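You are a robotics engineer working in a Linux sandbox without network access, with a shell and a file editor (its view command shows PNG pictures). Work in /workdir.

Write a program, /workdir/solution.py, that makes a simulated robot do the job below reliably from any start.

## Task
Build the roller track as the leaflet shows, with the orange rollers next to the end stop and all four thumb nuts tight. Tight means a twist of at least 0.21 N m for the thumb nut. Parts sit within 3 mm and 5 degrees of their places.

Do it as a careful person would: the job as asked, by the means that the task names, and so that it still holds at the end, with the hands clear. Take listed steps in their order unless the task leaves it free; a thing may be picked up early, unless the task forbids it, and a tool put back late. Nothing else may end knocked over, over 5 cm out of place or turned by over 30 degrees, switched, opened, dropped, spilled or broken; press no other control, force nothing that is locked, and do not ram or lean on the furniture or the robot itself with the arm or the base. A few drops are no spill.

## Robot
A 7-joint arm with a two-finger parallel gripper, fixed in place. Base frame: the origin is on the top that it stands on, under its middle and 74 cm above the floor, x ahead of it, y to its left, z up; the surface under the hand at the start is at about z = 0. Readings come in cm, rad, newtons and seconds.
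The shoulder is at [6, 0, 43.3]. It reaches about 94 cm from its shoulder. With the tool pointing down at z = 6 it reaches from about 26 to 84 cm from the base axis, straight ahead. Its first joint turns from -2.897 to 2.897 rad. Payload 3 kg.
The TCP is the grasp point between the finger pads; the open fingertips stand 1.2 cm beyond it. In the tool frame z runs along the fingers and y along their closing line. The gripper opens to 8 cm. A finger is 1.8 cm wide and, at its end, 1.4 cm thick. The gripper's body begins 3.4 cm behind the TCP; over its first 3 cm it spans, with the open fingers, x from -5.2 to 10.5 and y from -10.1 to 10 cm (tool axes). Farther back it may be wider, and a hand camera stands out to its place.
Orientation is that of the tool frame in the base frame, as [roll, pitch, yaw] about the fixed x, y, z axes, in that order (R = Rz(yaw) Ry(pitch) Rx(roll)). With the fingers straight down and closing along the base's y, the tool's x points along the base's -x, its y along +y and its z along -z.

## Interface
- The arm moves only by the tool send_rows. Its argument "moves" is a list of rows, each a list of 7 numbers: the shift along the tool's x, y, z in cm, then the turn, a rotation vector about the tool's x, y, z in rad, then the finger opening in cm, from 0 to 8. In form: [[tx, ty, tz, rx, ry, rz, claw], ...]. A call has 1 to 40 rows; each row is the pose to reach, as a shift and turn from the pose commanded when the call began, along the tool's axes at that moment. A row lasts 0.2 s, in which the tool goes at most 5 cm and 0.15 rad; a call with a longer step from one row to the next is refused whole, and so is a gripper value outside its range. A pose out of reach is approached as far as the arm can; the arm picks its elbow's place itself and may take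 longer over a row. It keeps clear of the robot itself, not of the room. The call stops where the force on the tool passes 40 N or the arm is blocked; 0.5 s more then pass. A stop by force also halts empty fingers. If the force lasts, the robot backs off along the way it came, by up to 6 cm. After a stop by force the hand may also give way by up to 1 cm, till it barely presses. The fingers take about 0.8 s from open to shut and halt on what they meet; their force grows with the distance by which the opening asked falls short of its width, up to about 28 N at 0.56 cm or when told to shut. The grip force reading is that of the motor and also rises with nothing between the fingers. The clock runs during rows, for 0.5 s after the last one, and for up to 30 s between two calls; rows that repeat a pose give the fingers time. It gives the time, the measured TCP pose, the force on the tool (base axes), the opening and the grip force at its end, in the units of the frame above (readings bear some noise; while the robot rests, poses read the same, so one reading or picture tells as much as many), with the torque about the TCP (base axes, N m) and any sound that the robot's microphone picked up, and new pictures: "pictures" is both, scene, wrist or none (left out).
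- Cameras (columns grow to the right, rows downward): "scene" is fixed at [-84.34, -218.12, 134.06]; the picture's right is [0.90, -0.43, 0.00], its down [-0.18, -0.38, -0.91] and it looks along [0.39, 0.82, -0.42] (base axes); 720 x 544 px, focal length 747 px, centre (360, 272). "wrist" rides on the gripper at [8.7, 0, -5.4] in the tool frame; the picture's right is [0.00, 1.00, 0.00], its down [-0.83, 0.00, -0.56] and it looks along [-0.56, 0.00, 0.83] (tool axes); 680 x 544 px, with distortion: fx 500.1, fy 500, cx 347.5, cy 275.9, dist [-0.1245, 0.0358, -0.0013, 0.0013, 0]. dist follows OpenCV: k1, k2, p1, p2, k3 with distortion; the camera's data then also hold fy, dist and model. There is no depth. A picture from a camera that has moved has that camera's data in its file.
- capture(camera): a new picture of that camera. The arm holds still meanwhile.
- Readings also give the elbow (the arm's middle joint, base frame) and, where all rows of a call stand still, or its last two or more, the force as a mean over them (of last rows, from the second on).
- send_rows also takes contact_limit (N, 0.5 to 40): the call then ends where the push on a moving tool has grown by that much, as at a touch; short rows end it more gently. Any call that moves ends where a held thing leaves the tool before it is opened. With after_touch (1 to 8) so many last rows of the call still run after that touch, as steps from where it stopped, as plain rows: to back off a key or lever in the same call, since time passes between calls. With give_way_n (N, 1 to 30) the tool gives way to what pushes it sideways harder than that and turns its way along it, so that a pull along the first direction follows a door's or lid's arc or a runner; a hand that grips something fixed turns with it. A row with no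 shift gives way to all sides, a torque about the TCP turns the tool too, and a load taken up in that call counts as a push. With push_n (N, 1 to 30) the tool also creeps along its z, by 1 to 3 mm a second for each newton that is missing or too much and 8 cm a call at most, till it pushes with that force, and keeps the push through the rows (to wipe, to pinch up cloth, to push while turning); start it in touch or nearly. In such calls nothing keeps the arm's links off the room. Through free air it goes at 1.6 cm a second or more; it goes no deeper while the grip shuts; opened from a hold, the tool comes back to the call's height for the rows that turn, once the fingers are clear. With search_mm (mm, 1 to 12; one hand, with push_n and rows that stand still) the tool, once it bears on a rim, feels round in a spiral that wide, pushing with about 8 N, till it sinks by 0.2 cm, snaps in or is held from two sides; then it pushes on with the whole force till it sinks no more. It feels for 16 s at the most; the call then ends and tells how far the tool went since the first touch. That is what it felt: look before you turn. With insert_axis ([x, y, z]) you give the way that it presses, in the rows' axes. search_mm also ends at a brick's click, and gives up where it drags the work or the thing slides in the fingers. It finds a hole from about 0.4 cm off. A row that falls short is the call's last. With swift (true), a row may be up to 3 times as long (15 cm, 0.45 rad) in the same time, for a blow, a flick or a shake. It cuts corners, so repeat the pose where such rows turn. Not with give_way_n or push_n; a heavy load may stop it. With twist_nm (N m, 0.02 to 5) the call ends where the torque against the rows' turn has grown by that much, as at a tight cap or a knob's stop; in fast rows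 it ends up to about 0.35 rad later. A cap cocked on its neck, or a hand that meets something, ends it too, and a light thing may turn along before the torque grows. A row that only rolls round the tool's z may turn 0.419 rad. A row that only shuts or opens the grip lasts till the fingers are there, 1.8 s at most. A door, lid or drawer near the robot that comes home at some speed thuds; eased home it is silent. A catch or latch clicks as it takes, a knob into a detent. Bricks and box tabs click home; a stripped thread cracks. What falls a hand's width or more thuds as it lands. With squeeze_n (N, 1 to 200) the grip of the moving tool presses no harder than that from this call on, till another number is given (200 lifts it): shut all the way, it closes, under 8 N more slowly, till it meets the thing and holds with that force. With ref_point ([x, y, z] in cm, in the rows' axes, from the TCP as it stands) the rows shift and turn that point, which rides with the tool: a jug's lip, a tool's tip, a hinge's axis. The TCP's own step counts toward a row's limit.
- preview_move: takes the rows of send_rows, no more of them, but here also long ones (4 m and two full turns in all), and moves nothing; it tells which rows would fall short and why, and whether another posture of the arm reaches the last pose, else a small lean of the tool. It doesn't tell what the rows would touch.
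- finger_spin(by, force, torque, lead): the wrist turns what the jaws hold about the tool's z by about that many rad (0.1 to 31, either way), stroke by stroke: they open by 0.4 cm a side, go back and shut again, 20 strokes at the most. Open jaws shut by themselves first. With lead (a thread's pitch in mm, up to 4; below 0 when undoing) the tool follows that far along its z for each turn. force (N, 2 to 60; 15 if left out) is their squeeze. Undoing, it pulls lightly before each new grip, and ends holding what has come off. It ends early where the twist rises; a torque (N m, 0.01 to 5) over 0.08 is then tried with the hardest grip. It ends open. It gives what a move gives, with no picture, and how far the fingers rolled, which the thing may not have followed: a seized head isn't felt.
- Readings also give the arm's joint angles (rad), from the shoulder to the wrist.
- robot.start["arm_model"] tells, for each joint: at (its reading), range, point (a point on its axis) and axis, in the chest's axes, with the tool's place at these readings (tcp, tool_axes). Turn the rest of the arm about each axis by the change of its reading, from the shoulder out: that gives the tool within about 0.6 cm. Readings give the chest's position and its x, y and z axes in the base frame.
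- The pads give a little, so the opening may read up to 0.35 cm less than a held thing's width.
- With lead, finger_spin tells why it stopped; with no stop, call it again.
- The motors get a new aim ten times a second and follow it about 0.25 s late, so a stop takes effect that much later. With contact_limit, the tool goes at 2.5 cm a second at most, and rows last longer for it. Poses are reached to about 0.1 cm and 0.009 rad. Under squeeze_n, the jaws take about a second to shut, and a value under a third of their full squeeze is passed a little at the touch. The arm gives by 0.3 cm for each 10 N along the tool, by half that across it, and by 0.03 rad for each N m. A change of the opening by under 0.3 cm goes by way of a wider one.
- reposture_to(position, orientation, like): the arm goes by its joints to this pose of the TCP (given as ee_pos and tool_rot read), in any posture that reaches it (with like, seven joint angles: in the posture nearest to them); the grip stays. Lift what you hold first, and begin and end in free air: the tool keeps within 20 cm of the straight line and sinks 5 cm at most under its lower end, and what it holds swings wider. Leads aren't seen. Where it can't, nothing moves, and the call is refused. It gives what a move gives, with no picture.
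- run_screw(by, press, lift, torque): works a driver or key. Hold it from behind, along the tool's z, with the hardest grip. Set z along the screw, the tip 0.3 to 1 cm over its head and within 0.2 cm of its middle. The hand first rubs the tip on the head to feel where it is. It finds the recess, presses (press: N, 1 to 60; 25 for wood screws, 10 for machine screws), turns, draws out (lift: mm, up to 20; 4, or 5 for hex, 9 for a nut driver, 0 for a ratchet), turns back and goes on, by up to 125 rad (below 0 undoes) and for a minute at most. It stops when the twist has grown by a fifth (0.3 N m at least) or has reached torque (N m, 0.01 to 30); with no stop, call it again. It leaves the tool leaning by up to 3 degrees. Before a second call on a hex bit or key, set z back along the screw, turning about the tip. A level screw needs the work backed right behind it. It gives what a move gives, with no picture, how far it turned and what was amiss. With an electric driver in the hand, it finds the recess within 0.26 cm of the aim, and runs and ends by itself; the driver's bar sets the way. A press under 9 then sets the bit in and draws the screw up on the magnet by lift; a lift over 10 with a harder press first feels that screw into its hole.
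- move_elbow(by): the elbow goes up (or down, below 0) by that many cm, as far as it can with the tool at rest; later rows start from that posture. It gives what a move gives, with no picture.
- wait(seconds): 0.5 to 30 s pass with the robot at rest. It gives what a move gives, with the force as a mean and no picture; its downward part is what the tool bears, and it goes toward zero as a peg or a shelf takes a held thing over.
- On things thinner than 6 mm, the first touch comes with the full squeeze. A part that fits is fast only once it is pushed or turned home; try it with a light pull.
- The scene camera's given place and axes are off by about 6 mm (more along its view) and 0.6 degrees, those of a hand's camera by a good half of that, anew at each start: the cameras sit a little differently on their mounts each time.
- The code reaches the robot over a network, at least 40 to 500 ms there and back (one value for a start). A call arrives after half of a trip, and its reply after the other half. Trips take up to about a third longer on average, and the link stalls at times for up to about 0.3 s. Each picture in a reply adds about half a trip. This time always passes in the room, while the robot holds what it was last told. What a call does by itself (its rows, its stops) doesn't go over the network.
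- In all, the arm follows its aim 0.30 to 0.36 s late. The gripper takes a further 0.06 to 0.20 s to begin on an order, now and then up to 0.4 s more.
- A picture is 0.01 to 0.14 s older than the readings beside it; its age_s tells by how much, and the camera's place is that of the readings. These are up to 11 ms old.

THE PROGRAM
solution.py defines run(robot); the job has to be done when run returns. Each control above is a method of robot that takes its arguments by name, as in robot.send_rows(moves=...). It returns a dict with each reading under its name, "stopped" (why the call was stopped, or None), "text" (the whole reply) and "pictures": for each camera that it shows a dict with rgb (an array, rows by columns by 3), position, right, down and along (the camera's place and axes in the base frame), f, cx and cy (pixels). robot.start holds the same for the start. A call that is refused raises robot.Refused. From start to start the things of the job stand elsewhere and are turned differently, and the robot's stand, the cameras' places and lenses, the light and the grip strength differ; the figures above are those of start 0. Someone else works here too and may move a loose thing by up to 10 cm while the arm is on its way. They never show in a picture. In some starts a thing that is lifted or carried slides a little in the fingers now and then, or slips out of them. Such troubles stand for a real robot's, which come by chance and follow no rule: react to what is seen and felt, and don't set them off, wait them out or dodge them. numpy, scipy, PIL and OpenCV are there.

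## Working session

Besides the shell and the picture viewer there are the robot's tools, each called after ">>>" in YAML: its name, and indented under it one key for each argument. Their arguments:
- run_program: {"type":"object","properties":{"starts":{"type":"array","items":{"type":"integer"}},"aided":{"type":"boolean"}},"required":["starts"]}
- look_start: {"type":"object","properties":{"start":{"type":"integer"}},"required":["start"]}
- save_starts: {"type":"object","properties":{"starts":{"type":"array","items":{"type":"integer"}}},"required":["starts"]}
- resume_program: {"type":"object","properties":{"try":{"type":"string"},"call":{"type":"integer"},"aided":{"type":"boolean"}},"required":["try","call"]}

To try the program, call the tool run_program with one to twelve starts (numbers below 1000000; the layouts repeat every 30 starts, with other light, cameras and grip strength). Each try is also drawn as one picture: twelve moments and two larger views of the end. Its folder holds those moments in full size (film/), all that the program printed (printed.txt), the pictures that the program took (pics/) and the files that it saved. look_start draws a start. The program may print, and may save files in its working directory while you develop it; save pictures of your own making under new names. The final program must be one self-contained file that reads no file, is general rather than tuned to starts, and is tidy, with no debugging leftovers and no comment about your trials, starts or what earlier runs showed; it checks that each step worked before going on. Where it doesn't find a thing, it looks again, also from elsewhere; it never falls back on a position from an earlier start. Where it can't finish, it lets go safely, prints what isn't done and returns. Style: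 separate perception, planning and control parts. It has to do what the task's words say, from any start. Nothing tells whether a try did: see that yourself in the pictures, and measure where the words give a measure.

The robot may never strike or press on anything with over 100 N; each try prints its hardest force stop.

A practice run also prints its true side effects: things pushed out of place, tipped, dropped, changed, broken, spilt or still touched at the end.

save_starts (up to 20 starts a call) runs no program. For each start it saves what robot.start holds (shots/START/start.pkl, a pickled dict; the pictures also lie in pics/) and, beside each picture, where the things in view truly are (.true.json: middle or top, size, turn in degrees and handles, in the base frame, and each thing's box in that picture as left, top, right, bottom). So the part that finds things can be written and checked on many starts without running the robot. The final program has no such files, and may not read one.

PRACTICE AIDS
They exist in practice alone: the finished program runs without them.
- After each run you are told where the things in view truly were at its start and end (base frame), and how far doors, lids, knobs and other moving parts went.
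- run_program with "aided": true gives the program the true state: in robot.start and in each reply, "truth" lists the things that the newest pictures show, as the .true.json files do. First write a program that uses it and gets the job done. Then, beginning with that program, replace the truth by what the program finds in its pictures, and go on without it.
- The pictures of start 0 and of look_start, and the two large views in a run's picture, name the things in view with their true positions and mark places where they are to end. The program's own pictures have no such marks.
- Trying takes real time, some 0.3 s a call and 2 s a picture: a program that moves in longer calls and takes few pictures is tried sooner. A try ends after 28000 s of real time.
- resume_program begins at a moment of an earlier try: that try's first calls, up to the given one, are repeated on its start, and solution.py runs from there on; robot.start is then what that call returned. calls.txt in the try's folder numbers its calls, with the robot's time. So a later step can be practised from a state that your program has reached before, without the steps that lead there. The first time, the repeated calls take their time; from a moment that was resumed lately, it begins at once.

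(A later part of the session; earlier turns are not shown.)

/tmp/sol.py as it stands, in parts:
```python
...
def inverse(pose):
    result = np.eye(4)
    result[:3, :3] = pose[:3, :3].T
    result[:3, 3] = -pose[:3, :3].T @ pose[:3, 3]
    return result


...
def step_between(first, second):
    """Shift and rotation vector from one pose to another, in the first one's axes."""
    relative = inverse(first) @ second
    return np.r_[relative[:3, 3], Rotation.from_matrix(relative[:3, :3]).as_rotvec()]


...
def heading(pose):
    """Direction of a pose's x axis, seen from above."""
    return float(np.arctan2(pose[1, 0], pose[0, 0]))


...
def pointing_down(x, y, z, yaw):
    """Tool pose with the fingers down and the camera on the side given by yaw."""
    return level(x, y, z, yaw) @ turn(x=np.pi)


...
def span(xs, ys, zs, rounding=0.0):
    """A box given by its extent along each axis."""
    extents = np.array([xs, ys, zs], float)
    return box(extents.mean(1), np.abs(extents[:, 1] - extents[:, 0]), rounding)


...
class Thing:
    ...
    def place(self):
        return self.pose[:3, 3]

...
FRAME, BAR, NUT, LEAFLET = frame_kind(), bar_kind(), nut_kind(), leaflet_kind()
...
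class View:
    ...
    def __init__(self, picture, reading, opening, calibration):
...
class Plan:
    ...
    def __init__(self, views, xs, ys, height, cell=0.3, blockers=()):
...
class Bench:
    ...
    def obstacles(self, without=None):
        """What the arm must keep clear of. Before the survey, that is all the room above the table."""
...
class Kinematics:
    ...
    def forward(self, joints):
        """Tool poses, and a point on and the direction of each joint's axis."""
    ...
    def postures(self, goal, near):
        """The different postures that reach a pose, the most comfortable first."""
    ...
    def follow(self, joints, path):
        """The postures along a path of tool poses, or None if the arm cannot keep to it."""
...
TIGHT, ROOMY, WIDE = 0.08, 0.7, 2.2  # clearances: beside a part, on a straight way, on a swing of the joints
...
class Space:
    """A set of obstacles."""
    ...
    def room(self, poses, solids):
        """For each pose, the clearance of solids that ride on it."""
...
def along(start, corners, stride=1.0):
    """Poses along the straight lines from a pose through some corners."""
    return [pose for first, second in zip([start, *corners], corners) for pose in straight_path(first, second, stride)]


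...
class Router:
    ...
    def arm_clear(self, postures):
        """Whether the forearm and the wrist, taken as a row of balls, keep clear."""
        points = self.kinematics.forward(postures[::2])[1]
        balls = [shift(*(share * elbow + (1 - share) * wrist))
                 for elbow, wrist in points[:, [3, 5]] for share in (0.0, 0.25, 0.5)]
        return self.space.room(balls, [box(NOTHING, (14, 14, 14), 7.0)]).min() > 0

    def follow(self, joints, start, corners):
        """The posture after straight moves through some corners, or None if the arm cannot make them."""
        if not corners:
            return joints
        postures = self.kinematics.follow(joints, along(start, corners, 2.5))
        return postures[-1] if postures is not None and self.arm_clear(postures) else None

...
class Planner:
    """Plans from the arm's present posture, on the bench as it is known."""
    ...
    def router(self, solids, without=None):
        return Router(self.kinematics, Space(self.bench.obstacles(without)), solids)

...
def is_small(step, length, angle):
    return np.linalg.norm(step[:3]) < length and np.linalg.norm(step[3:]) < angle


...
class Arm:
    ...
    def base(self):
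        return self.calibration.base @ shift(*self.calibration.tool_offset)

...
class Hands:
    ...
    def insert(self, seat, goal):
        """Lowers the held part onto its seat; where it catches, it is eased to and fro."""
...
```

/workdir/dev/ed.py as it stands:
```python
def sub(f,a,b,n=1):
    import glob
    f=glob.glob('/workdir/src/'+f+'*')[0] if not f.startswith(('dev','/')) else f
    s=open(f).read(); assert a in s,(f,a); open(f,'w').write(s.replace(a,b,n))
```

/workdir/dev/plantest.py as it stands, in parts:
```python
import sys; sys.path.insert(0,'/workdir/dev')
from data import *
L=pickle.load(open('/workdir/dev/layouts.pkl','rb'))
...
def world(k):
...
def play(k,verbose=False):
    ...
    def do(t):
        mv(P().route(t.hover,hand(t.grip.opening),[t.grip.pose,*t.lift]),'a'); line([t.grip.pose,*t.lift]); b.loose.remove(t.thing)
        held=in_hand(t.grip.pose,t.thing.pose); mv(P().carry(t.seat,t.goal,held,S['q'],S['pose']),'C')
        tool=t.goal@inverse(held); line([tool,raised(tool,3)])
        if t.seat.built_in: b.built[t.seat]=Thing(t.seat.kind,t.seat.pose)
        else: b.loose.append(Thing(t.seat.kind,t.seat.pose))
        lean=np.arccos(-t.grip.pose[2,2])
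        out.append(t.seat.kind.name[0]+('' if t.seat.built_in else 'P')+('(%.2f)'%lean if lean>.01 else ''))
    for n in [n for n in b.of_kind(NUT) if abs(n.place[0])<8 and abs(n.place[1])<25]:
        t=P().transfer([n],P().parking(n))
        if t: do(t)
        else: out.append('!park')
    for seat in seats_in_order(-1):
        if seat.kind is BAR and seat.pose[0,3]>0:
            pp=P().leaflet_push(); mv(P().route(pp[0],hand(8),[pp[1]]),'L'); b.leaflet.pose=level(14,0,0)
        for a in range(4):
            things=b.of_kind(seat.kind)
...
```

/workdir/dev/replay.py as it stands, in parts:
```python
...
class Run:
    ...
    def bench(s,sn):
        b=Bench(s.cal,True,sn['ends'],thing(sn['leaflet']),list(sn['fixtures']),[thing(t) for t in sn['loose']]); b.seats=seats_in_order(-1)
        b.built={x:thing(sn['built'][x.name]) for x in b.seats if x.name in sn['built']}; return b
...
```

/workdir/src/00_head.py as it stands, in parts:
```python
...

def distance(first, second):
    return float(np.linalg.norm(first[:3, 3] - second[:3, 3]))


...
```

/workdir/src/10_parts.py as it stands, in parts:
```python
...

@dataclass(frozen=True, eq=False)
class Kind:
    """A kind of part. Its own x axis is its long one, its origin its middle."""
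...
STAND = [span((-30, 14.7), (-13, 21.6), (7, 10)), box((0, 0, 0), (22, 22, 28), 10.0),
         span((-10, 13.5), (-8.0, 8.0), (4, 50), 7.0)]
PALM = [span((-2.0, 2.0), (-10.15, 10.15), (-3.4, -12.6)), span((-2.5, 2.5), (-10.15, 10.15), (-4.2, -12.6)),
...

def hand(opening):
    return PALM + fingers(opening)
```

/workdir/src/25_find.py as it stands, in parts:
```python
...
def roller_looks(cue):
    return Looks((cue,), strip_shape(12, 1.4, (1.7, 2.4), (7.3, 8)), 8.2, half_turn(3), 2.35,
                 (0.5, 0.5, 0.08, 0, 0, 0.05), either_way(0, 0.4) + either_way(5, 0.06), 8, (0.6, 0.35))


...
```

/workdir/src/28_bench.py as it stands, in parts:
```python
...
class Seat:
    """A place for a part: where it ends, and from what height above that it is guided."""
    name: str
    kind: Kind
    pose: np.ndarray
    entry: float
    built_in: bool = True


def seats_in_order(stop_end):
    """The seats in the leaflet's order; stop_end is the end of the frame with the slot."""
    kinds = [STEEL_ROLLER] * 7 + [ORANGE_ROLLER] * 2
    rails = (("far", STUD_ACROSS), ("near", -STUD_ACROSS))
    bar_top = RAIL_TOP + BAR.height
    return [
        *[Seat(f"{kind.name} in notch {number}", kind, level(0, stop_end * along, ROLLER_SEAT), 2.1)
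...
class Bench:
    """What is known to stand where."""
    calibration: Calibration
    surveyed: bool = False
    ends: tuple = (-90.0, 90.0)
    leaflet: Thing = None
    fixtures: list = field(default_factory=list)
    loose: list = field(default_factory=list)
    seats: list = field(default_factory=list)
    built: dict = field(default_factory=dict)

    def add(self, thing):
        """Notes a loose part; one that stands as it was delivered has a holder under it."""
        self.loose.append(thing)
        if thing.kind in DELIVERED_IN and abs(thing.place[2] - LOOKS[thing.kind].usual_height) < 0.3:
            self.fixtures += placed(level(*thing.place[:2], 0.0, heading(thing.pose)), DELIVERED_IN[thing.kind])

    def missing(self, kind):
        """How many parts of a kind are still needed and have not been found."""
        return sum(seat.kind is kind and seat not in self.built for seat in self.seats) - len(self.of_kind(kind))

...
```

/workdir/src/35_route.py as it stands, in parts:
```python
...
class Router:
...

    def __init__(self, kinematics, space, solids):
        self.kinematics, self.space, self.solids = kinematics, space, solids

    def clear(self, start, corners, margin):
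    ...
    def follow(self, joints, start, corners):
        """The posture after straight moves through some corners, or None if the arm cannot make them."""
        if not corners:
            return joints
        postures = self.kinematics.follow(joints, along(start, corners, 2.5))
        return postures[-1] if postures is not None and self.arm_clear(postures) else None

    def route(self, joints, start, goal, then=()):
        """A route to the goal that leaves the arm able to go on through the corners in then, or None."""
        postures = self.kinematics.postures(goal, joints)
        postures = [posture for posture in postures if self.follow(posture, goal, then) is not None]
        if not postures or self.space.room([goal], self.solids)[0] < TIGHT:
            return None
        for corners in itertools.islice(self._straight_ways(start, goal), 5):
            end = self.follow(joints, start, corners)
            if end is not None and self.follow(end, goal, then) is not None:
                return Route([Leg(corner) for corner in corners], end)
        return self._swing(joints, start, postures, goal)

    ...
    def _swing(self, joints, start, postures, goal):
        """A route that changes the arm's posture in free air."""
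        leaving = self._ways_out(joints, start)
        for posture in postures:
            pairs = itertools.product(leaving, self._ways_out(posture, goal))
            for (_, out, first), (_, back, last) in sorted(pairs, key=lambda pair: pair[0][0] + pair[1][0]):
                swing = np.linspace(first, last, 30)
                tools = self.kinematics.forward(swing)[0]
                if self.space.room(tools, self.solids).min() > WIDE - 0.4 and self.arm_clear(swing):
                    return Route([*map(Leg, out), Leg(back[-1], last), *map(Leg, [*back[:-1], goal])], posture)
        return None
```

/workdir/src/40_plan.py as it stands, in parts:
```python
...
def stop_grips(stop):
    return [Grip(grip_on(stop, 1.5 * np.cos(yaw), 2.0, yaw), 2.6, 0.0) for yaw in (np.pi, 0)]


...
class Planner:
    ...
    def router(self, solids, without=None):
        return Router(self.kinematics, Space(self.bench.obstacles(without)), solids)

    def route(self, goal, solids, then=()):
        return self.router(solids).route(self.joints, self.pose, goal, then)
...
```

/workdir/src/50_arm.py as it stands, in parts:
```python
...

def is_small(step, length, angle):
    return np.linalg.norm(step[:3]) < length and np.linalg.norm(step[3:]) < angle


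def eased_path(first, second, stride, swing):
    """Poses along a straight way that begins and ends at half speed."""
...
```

```bash
cd /workdir; cp -r src /tmp/src_018; cat > /tmp/e1.py <<'EOF'
import sys; sys.path.insert(0,'/workdir/dev')
from ed import sub
sub('10','span((-10, 13.5), (-8.0, 8.0), (4, 50), 7.0)]','span((-15, 15.8), (-11, 11), (10, 60), 8.0)]')
sub('10','''0.4))]



def hand''','''0.4))]


def hand''')
sub('00','''def distance(first, second):''','''def is_small(step, length, angle):
    return np.linalg.norm(step[:3]) < length and np.linalg.norm(step[3:]) < angle


def distance(first, second):''')
sub('50','''def is_small(step, length, angle):
    return np.linalg.norm(step[:3]) < length and np.linalg.norm(step[3:]) < angle


''','')
sub('25','8, (0.6, 0.35))','8, (0.6, 0.5))')
# bench
sub('28','''    built_in: bool = True

''','''    built_in: bool = True

    def holds(self, pose):
        """Whether a part of the right kind with this pose sits level on the seat."""
        step = inverse(self.pose) @ pose
        square = np.linalg.norm(step[2 if self.kind is NUT else 1:3, 0]) < 0.04
        return bool(square and np.linalg.norm(step[:3, 3]) < 0.35)

''')
sub('28','''    built: dict = field(default_factory=dict)
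''','''    built: dict = field(default_factory=dict)
    out_of_reach: list = field(default_factory=list)
''')
sub('28','''    def missing(self, kind):''','''    def open_seats(self):
        return [seat for seat in self.seats if seat not in self.built]

    def missing(self, kind):''')
sub('28','sum(seat.kind is kind and seat not in self.built for seat in self.seats)','sum(seat.kind is kind for seat in self.open_seats())')
# router
sub('35','''    def __init__(self, kinematics, space, solids):
        self.kinematics, self.space, self.solids = kinematics, space, solids
''','''    def __init__(self, kinematics, space, solids, out_of_reach):
        self.kinematics, self.space, self.solids, self.out_of_reach = kinematics, space, solids, out_of_reach

    def shuns(self, poses):
        """Whether one of the poses is close to one that the arm has failed to reach."""
        return any(is_small(step_between(pose, other), 2.5, 0.1) for pose in poses for other in self.out_of_reach)
''')
sub('35','''        postures = self.kinematics.follow(joints, along(start, corners, 2.5))
''','''        postures = None if self.shuns(corners) else self.kinematics.follow(joints, along(start, corners, 2.5))
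''')
sub('35','''if not postures or self.space.room''','''if not postures or self.shuns([goal]) or self.space.room''')
sub('35','''if self.space.room(tools, self.solids).min() > WIDE - 0.4 and self.arm_clear(swing):''',
 '''if is_direct(tools) and self.space.room(tools, self.solids).min() > WIDE - 0.4 and self.arm_clear(swing):''')
sub('35','''@dataclass
class Leg:''','''def is_direct(tools):
    """Whether a swing keeps as near to the straight line between its ends as the robot demands."""
    places = tools[:, :3, 3] - tools[0, :3, 3]
    shares = np.clip(places @ places[-1] / (places[-1] @ places[-1] + 1e-9), 0, 1)
    return (np.linalg.norm(places - shares[:, None] * places[-1], axis=1).max() < 16
            and places[:, 2].min() > min(0.0, places[-1, 2]) - 3.5)


@dataclass
class Leg:''')
sub('40','Space(self.bench.obstacles(without)), solids)\n\n    def route','Space(self.bench.obstacles(without)), solids, self.bench.out_of_reach)\n\n    def route')
sub('40','1.5 * np.cos(yaw), 2.0, yaw), 2.6, 0.0) for yaw in (np.pi, 0)]','1.5 * np.cos(yaw), height, yaw), 2.6, height) for yaw in (np.pi, 0) for height in (1.1, 2.0)]')
EOF
python /tmp/e1.py; sed -i 's/^    for n in \[n for n in b.of_kind(NUT)/    for n in [n for n in b.of_kind(NUT)/' dev/plantest.py
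(OMP_NUM_THREADS=1 timeout 550 python dev/plantest.py $(seq 0 2 29) > /tmp/p0.txt 2>&1 &  OMP_NUM_THREADS=1 timeout 550 python dev/plantest.py $(seq 1 2 29) > /tmp/p1.txt 2>&1; wait); cat /tmp/p0.txt /tmp/p1.txt | sed 's/s s s s s s s o o/R/' | sort -n
```

```text
0 R ~a e ~d D(-1,3|s-0 p0.0) ~a ~C g(0.13) ~d D(0,9|s-18 p0.0) ~a g t 9s
1 R ~a e ~a ~C g D(-2,0|s-0 p0.0) ~C g(0.13) ~a t t t ~C t 9s
2 R ~a e ~a g D(-3,0|s0 p0.0) g(0.13) t t t ~C tP(0.25) ~C t 11s
3 R e ~a ~C g(0.07) ~d D(-2,0|s-0 p0.0) ~a g(0.13) ~C t t ~a ~C t FAIL thumb nut on the right near stud[array([-22.8,  21.8,   0.8])] 27s
5 R ~a e ~a ~C g ~a g(0.13) ~C t !line t t t 8s
7 tP(0.25) R e ~a ~C g(0.07) ~d D(0,3|s0 p0.0) g(0.13) t t 25s
```

```bash
cd /workdir; cat /tmp/p0.txt /tmp/p1.txt | tail -5 | cut -c1-200; cat > /tmp/t2.py <<'EOF'
import sys; sys.path.insert(0,'/workdir/dev')
from plantest import *
for k in range(30):
    B,yaw,yf,T=L[k]
    print(k,'base',B[:2,3].round(1),'yaw %.2f'%heading(B),'bars',[(t['p'][:2].round(1).tolist(),round(float((t['a'])%np.pi-np.pi/2),2)) for t in T if 'bar' in t['name']],'nuts',[t['p'][:2].round(0).tolist() for t in T if 'nut' in t['name']])
EOF
python /tmp/t2.py
```

```text
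2 s s s s s s s o o ~a e ~a g D(-3,0|s0 p0.0) g(0.13) t t t ~C tP(0.25) ~C t 11s
1 s s s s s s s o o ~a e ~a ~C g D(-2,0|s-0 p0.0) ~C g(0.13) ~a t t t ~C t 9s
3 s s s s s s s o o e ~a ~C g(0.07) ~d D(-2,0|s-0 p0.0) ~a g(0.13) ~C t t ~a ~C t FAIL thumb nut on the right near stud[array([-22.8,  21.8,   0.8])] 27s
5 s s s s s s s o o ~a e ~a ~C g ~a g(0.13) ~C t !line t t t 8s
7 tP(0.25) s s s s s s s o o e ~a ~C g(0.07) ~d D(0,3|s0 p0.0) g(0.13) t t 25s
0 base [-40.  -14.4] yaw 0.00 bars [([-20.9, -8.4], 0.0), ([-12.7, -0.5], 0.09)] nuts [[-23.0, 34.0]]
1 base [-40.  -24.4] yaw 0.00 bars [([-23.2, -4.8], -0.14), ([-12.3, 1.2], -0.02)] nuts [[-17.0, 48.0], [-15.0, 42.0], [-12.0, 36.0], [-18.0, 23.0]]
2 base [-40.  -24.4] yaw 0.00 bars [([-20.3, -4.8], 0.07), ([-12.3, -2.6], -0.03)] nuts [[-10.0, 51.0], [-24.0, 31.0], [-19.0, 30.0], [-19.0, 23.0]]
3 base [-40.   10.6] yaw 0.00 bars [([-22.8, -5.4], 0.14), ([-12.0, 1.9], -0.02)] nuts [[-19.0, 45.0], [-20.0, 27.0], [-23.0, 22.0], [-12.0, 26.0]]
4 base [-40.    0.6] yaw 0.00 bars [([-20.2, -12.8], -0.09), ([-11.5, 5.8], 0.02)] nuts [[-4.0, 52.0], [-13.0, 40.0], [-2.0, 21.0], [-23.0, 22.0]]
5 base [-40.  -14.4] yaw 0.00 bars [([-22.4, 9.8], 0.09), ([-14.7, -0.6], 0.05)] nuts [[-21.0, 43.0], [-13.0, 39.0], [-34.0, 23.0], [-14.0, 23.0]]
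6 base [-40.   -4.4] yaw 0.00 bars [([-23.1, -3.1], -0.1), ([-15.8, -2.4], -0.03)] nuts [[-19.0, 47.0], [-17.0, 26.0], [-12.0, 23.0]]
7 base [-40.   10.6] yaw 0.00 bars [([-22.3, 6.0], 0.02), ([-16.2, -3.6], 0.05)] nuts [[-15.0, 37.0], [-3.0, 20.0]]
8 base [-40.  -14.4] yaw 0.00 bars [([-22.4, -6.4], -0.12), ([-11.9, 1.7], -0.03)] nuts [[-13.0, 43.0], [-13.0, 33.0]]
9 base [-40.    0.6] yaw 0.00 bars [([-21.3, 2.6], -0.16), ([-13.8, -3.8], -0.02)] nuts [[6.0, 11.0], [-23.0, 43.0], [-26.0, 36.0], [-12.0, 26.0]]
10 base [-40.   10.6] yaw 0.00 bars [([-21.6, -4.4], 0.1), ([-14.4, -2.8], 0.03)] nuts [[-13.0, 47.0], [-23.0, 37.0], [-22.0, 29.0], [-4.0, 12.0]]
11 base [-40.   -4.4] yaw 0.00 bars [([-20.2, 5.2], 0.05), ([-13.0, -1.4], 0.1)] nuts [[-31.0, 26.0]]
12 base [-40.  -14.4] yaw 0.79 bars [([-23.5, -6.1], -0.05), ([-17.4, -0.1], 0.02)] nuts [[-26.0, 45.0], [-12.0, 38.0], [-13.0, 29.0], [-12.0, 17.0]]
13 base [-40.  -14.4] yaw 0.00 bars [([-13.5, -2.8], 0.12), ([-22.4, 4.2], -0.05)] nuts [[-12.0, 47.0], [-5.0, 20.0], [-15.0, 24.0], [-22.0, 29.0]]
14 base [-40.  -24.4] yaw 0.79 bars [([-20.2, 0.3], 0.03), ([-13.8, -3.7], -0.09)] nuts [[-24.0, 34.0], [-13.0, 31.0], [-12.0, 23.0], [-21.0, 27.0]]
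15 base [-40.    0.6] yaw 0.00 bars [([-24.0, 7.0], 0.07), ([-15.8, 0.1], 0.09)] nuts [[-12.0, 39.0], [-13.0, 30.0]]
16 base [-40.  -24.4] yaw 0.79 bars [([-24.2, 0.9], 0.21), ([-12.4, 2.6], 0.05)] nuts [[-2.0, 51.0], [-20.0, 40.0], [-14.0, 33.0], [-20.0, 25.0]]
17 base [-40.    0.6] yaw 0.00 bars [([-24.2, -4.0], -0.02), ([-18.3, -2.8], -0.05)] nuts [[-17.0, 55.0], [-17.0, 37.0], [-20.0, 27.0], [-12.0, 30.0]]
18 base [-40.  -24.4] yaw 0.79 bars [([-23.9, 1.1], -0.17), ([-15.1, 0.9], 0.03)] nuts [[-13.0, 45.0], [-20.0, 35.0], [-12.0, 34.0], [-16.0, 24.0]]
19 base [-40.  -14.4] yaw 0.00 bars [([-22.4, -1.8], 0.05), ([-12.2, -1.8], 0.02)] nuts [[-1.0, 15.0], [-23.0, 30.0], [-26.0, 25.0], [-20.0, 39.0]]
20 base [-40.    0.6] yaw 0.00 bars [([-19.7, 1.0], 0.07), ([-13.6, -4.2], 0.05)] nuts [[-14.0, 37.0], [5.0, 10.0], [-15.0, 46.0], [-19.0, 34.0]]
21 base [-40.    0.6] yaw 0.00 bars [([-21.5, 10.5], 0.03), ([-14.6, -3.6], 0.07)] nuts [[-26.0, 42.0], [-28.0, 30.0], [-4.0, 22.0]]
22 base [-40.  -24.4] yaw 0.79 bars [([-20.9, -4.9], 0.1), ([-11.4, -2.2], -0.02)] nuts [[-20.0, 33.0], [-14.0, 39.0], [-26.0, 28.0]]
23 base [-40.  -24.4] yaw 0.00 bars [([-21.6, 3.2], 0.1), ([-15.2, -1.6], -0.02)] nuts [[-15.0, 53.0], [-14.0, 42.0], [-24.0, 32.0], [-14.0, 22.0]]
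24 base [-40.  -24.4] yaw 0.00 bars [([-22.4, 0.6], 0.02), ([-12.1, -1.9], 0.02)] nuts [[-22.0, 42.0], [-20.0, 33.0], [-5.0, 23.0]]
25 base [-40.  -14.4] yaw 0.00 bars [([-22.5, 3.2], -0.07), ([-15.6, -2.6], -0.02)] nuts [[-16.0, 47.0]]
26 base [-40.   -4.4] yaw 0.00 bars [([-21.3, 10.1], -0.05), ([-15.0, -0.4], -0.07)] nuts [[-18.0, 37.0], [-3.0, 12.0]]
27 base [-40.  -14.4] yaw 0.00 bars [([-22.5, 6.2], 0.02), ([-15.4, -3.4], 0.05)] nuts [[-32.0, 43.0], [-32.0, 24.0], [-3.0, 11.0], [-12.0, 41.0]]
28 base [-40.    0.6] yaw 0.00 bars [([-22.8, -1.0], -0.17), ([-11.6, 6.6], 0.03)] nuts [[-16.0, 37.0], [5.0, 22.0]]
29 base [-40.    0.6] yaw 0.00 bars [([-21.1, 7.4], 0.03), ([-14.9, -2.8], -0.03)] nuts [[-12.0, 26.0], [-4.0, 10.0]]
```

```bash
cd /workdir; pkill -f plantest; cat > /tmp/t3.py <<'EOF'
import sys; sys.path.insert(0,'/workdir/dev')
import plantest, sol, signal, traceback
from plantest import *
def h(*a): raise TimeoutError
signal.signal(signal.SIGALRM,h)
for k in map(int,sys.argv[1:]):
    signal.alarm(40)
    try: play(k)
    except TimeoutError:
        tb=sys.exc_info()[2]
        while tb:
            f=tb.tb_frame
            if f.f_code.co_name=='play': print(k,'TIMEOUT',' '.join(f.f_locals['out']),f.f_locals['seat'].name,[t.place.round(1) for t in f.f_locals['things']])
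            elif f.f_code.co_name in('drag','transfer','_press'): print('   in',f.f_code.co_name,f.f_locals.get('step'))
            tb=tb.tb_next
    signal.alarm(0)
EOF
(OMP_NUM_THREADS=1 python /tmp/t3.py 4 6 8 10 > /tmp/p0.txt 2>&1 &  OMP_NUM_THREADS=1 python /tmp/t3.py 9 11 13 15 > /tmp/p1.txt 2>&1; wait); cat /tmp/p0.txt /tmp/p1.txt | sed 's/s s s s s s s o o/R/'
```

```text
4 TIMEOUT !park steel roller in notch 1 [array([ 0.5, 27.6,  2.4]), array([ 0.5, 31.9,  2.4]), array([ 0.5, 36.4,  2.4]), array([ 0.5, 45.2,  2.4]), array([  0.5, -28.8,   2.4]), array([  0.5, -37.6,   2.4]), array([  0.5, -42. ,   2.4])]
   in transfer None
6 TIMEOUT FAIL steel roller in notch 1[array([ 0.5, 27.6,  2.4]), array([ 0.5, 31.9,  2.4]), array([ 0.5, 36.4,  2.4]), array([ 0.5, 45.2,  2.4]), array([  0.5, -28.8,   2.4]), array([  0.5, -37.6,   2.4]), array([  0.5, -42. ,   2.4])] steel roller in notch 2 [array([ 0.5, 31.9,  2.4]), array([ 0.5, 36.4,  2.4]), array([ 0.5, 45.2,  2.4]), array([  0.5, -28.8,   2.4]), array([  0.5, -37.6,   2.4]), array([  0.5, -42. ,   2.4])]
   in transfer None
8 R ~a e ~d D(-3,0|s-0 p0.0) ~a ~C g(0.13) D(0,6|s-18 p0.0) g ~a ~C t t 9s
10 tP(0.25) R e ~C g g(0.07) t t ~a ~C t tP(0.50) t 15s
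9 TIMEOUT !park FAIL steel roller in notch 1[array([ 0.5, 27.6,  2.4]), array([ 0.5, 31.9,  2.4]), array([ 0.5, 36.4,  2.4]), array([ 0.5, 45.2,  2.4]), array([  0.5, -28.8,   2.4]), array([  0.5, -37.6,   2.4]), array([  0.5, -42. ,   2.4])] steel roller in notch 2 [array([ 0.5, 31.9,  2.4]), array([ 0.5, 36.4,  2.4]), array([ 0.5, 45.2,  2.4]), array([  0.5, -28.8,   2.4]), array([  0.5, -37.6,   2.4]), array([  0.5, -42. ,   2.4])]
   in transfer None
11 TIMEOUT FAIL steel roller in notch 1[array([ 0.5, 27.6,  2.4]), array([ 0.5, 31.9,  2.4]), array([ 0.5, 36.4,  2.4]), array([ 0.5, 45.2,  2.4]), array([  0.5, -28.8,   2.4]), array([  0.5, -37.6,   2.4]), array([  0.5, -42. ,   2.4])] steel roller in notch 2 [array([ 0.5, 31.9,  2.4]), array([ 0.5, 36.4,  2.4]), array([ 0.5, 45.2,  2.4]), array([  0.5, -28.8,   2.4]), array([  0.5, -37.6,   2.4]), array([  0.5, -42. ,   2.4])]
   in transfer None
13 tP R ~a e ~a g D(-4,3|s0 p0.0) g(0.07) ~a ~C t t t t 8s
15 TIMEOUT FAIL steel roller in notch 1[array([ 0.5, 27.6,  2.4]), array([ 0.5, 31.9,  2.4]), array([ 0.5, 36.4,  2.4]), array([ 0.5, 45.2,  2.4]), array([  0.5, -28.8,   2.4]), array([  0.5, -37.6,   2.4]), array([  0.5, -42. ,   2.4])] steel roller in notch 2 [array([ 0.5, 31.9,  2.4]), array([ 0.5, 36.4,  2.4]), array([ 0.5, 45.2,  2.4]), array([  0.5, -28.8,   2.4]), array([  0.5, -37.6,   2.4]), array([  0.5, -42. ,   2.4])]
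   in transfer None
```

```bash
cd /workdir; cat > /tmp/t4.py <<'EOF'
import sys; sys.path.insert(0,'/workdir/dev')
from plantest import *
K,b=world(6); pose=pointing_down(0,0,25,np.pi); q=K.postures(pose,K.rest)[0]
print(q, K.forward(q[None])[1][0][[3,5]])
P=Planner(K,b,q,pose); r=P.router(hand(4))
print('arm clear at start',r.arm_clear(q[None]), r.space.room([pose],hand(4)))
for z in (5,10,15,20,25,30,35,40):
    pose=pointing_down(0,0,z,np.pi); q=K.postures(pose,K.rest)[0]; pts=K.forward(q[None])[1][0][[3,5]]-K.base[:3,3]
    print(z,pts.round(1).tolist(),r.arm_clear(q[None]))
print(K.points)
EOF
python /tmp/t4.py
```

```text
[ 0.13 -0.24  0.    2.9   0.    0.48  0.13] [[-33.55  -4.41  75.96]
 [ -8.72  -1.15  45.7 ]]
arm clear at start False [3.]
5 [[30.2, 3.2, 65.0], [31.3, 2.9, 25.7]] True
10 [[26.0, -3.2, 68.9], [35.1, -2.8, 30.7]] True
15 [[19.3, 2.1, 73.1], [31.2, 3.6, 35.7]] True
20 [[12.8, 0.9, 75.2], [31.3, 3.3, 40.7]] True
25 [[6.5, 0.0, 76.0], [31.3, 3.3, 45.7]] False
30 [[1.2, -0.7, 75.6], [31.3, 3.3, 50.7]] False
35 [[-2.8, -1.2, 74.7], [31.3, 3.3, 55.7]] False
40 [[-5.4, -1.6, 73.9], [31.3, 3.3, 60.7]] True
[[ 6.   -0.02 43.3 ]
 [ 6.   -0.02 43.3 ]
 [ 3.54 -1.98 74.75]
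 [ 9.69  3.47 75.57]
 [32.21 23.27 50.2 ]
 [32.21 23.27 50.2 ]
 [38.83 29.07 39.5 ]]
```

```bash
cd /workdir; sed -i 's/span((-15, 15.8), (-11, 11), (10, 60), 8.0)/span((-15, 15.8), (-11, 11), (10, 50), 8.0)/' src/10_parts.py
(OMP_NUM_THREADS=1 python /tmp/t3.py $(seq 0 2 29) > /tmp/p0.txt 2>&1 &  OMP_NUM_THREADS=1 python /tmp/t3.py $(seq 1 2 29) > /tmp/p1.txt 2>&1; wait); cat /tmp/p0.txt /tmp/p1.txt | sed 's/s s s s s s s o o/R/' | sort -n | cut -c1-200
```

```text
0 R ~a e ~d D(-1,3|s-0 p0.0) ~a ~C g(0.13) ~d D(0,9|s-18 p0.0) ~a g t 10s
1 R ~a e ~a ~C g D(-2,0|s-0 p0.0) ~C g(0.13) ~a t t t ~C t 9s
2 R ~a e ~a g D(-3,0|s0 p0.0) g(0.13) t t t ~C tP(0.25) ~C t 13s
3 R e ~a ~C g(0.07) ~d D(-2,0|s-0 p0.0) ~a g(0.13) ~a t t ~a ~C t FAIL thumb nut on the right near stud[array([-22.8,  21.8,   0.8])] 29s
4 tP R e ~a ~C g D(-3,3|s4 p0.0) g ~C t t t ~C tP(0.50) t 9s
5 R ~a e ~a ~C g ~a g(0.13) ~C t !line t t t 8s
6 R e D(1,-6|s-18 p0.6) ~a ~C g(0.13) ~d D(-4,-6|s18 p0.0) ~a g t t tP(0.25) ~C t 12s
7 tP R e ~a ~C g(0.07) D(0,3|s0 p0.0) g(0.13) t t 7s
8 R ~a e ~d D(-3,0|s-0 p0.0) ~a ~C g(0.13) D(0,6|s-18 p0.0) g ~a ~C t t 9s
9 tP(0.25) R e D(0,-9|s-14 p0.6) ~a ~C g ~d D(-4,-3|s4 p0.0) g(0.13) ~a t t t t 11s
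10 tP R e g g(0.07) t t ~C t tP(0.50) t 7s
11 R e D(0,3|s-18 p0.0) ~C g ~d D(0,9|s0 p0.0) D(0,3|s0 p0.0) D(-1,0|s0 p0.0) ~C g(0.07) ~a ~C t 11s
12 R e g ~a g ~a ~C t ~C t t tP(0.50) t 11s
13 tP R ~a e ~a g D(-4,3|s0 p0.0) g(0.07) ~a ~C t t t t 8s
14 R ~a e ~a g ~d D(-2,0|s0 p0.0) ~a ~C g(0.13) ~a t t t tP(0.25) t 10s
15 R e ~d D(-4,-3|s11 p0.0) g(0.13) D(0,9|s-18 p0.6) g t t 9s
16 R ~a e ~a ~C g ~d D(-2,0|s0 p0.0) ~C g(0.07) ~a ~C t t t tP(0.25) t 12s
17 R e ~d D(0,-3|s18 p0.0) ~C g(0.13) ~d D(0,-3|s11 p0.0) g(0.07) ~C t t t tP(0.25) t 15s
18 R ~a e ~a ~C g(0.13) ~d D(-1,0|s0 p0.0) ~a ~C g t t t ~C t 12s
19 tP R e g(0.07) ~d D(-2,0|s-0 p0.0) ~C g(0.13) ~a ~C t !line t t t 7s
20 tP R e ~d D(-1,-6|s14 p0.0) ~C g(0.07) ~d D(-6,-3|s4 p0.0) g(0.07) ~a t t t t 11s
21 tP R e D(0,3|s-18 p0.0) ~C g D(-6,0|s18 p0.3) g(0.07) ~a t t t 8s
22 R ~a e ~a ~C g ~d D(-3,0|s0 p0.0) g(0.13) ~a ~C t t t 8s
23 R ~a e ~a ~C g g(0.13) t t t tP(0.25) t 9s
24 tP(0.25) R ~a e ~a ~C g D(-2,0|s-0 p0.0) g(0.13) t t t 7s
25 R ~a e ~a g ~a ~C g(0.13) ~a ~C t 8s
26 tP R e ~a ~C g ~a !line g(0.07) ~a ~C t ~C t 7s
27 tP R ~a e ~a g D(-3,3|s0 p0.0) g ~a ~C t !line t t t 10s
28 tP R e ~d D(0,-6|s18 p0.0) g(0.07) D(0,6|s-18 p0.0) D(-1,0|s-11 p0.0) g t t 16s
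29 tP R e ~d D(0,6|s-18 p0.0) ~a ~C g ~d D(-4,-3|s14 p0.0) ~a g(0.07) ~a t t 12s
```

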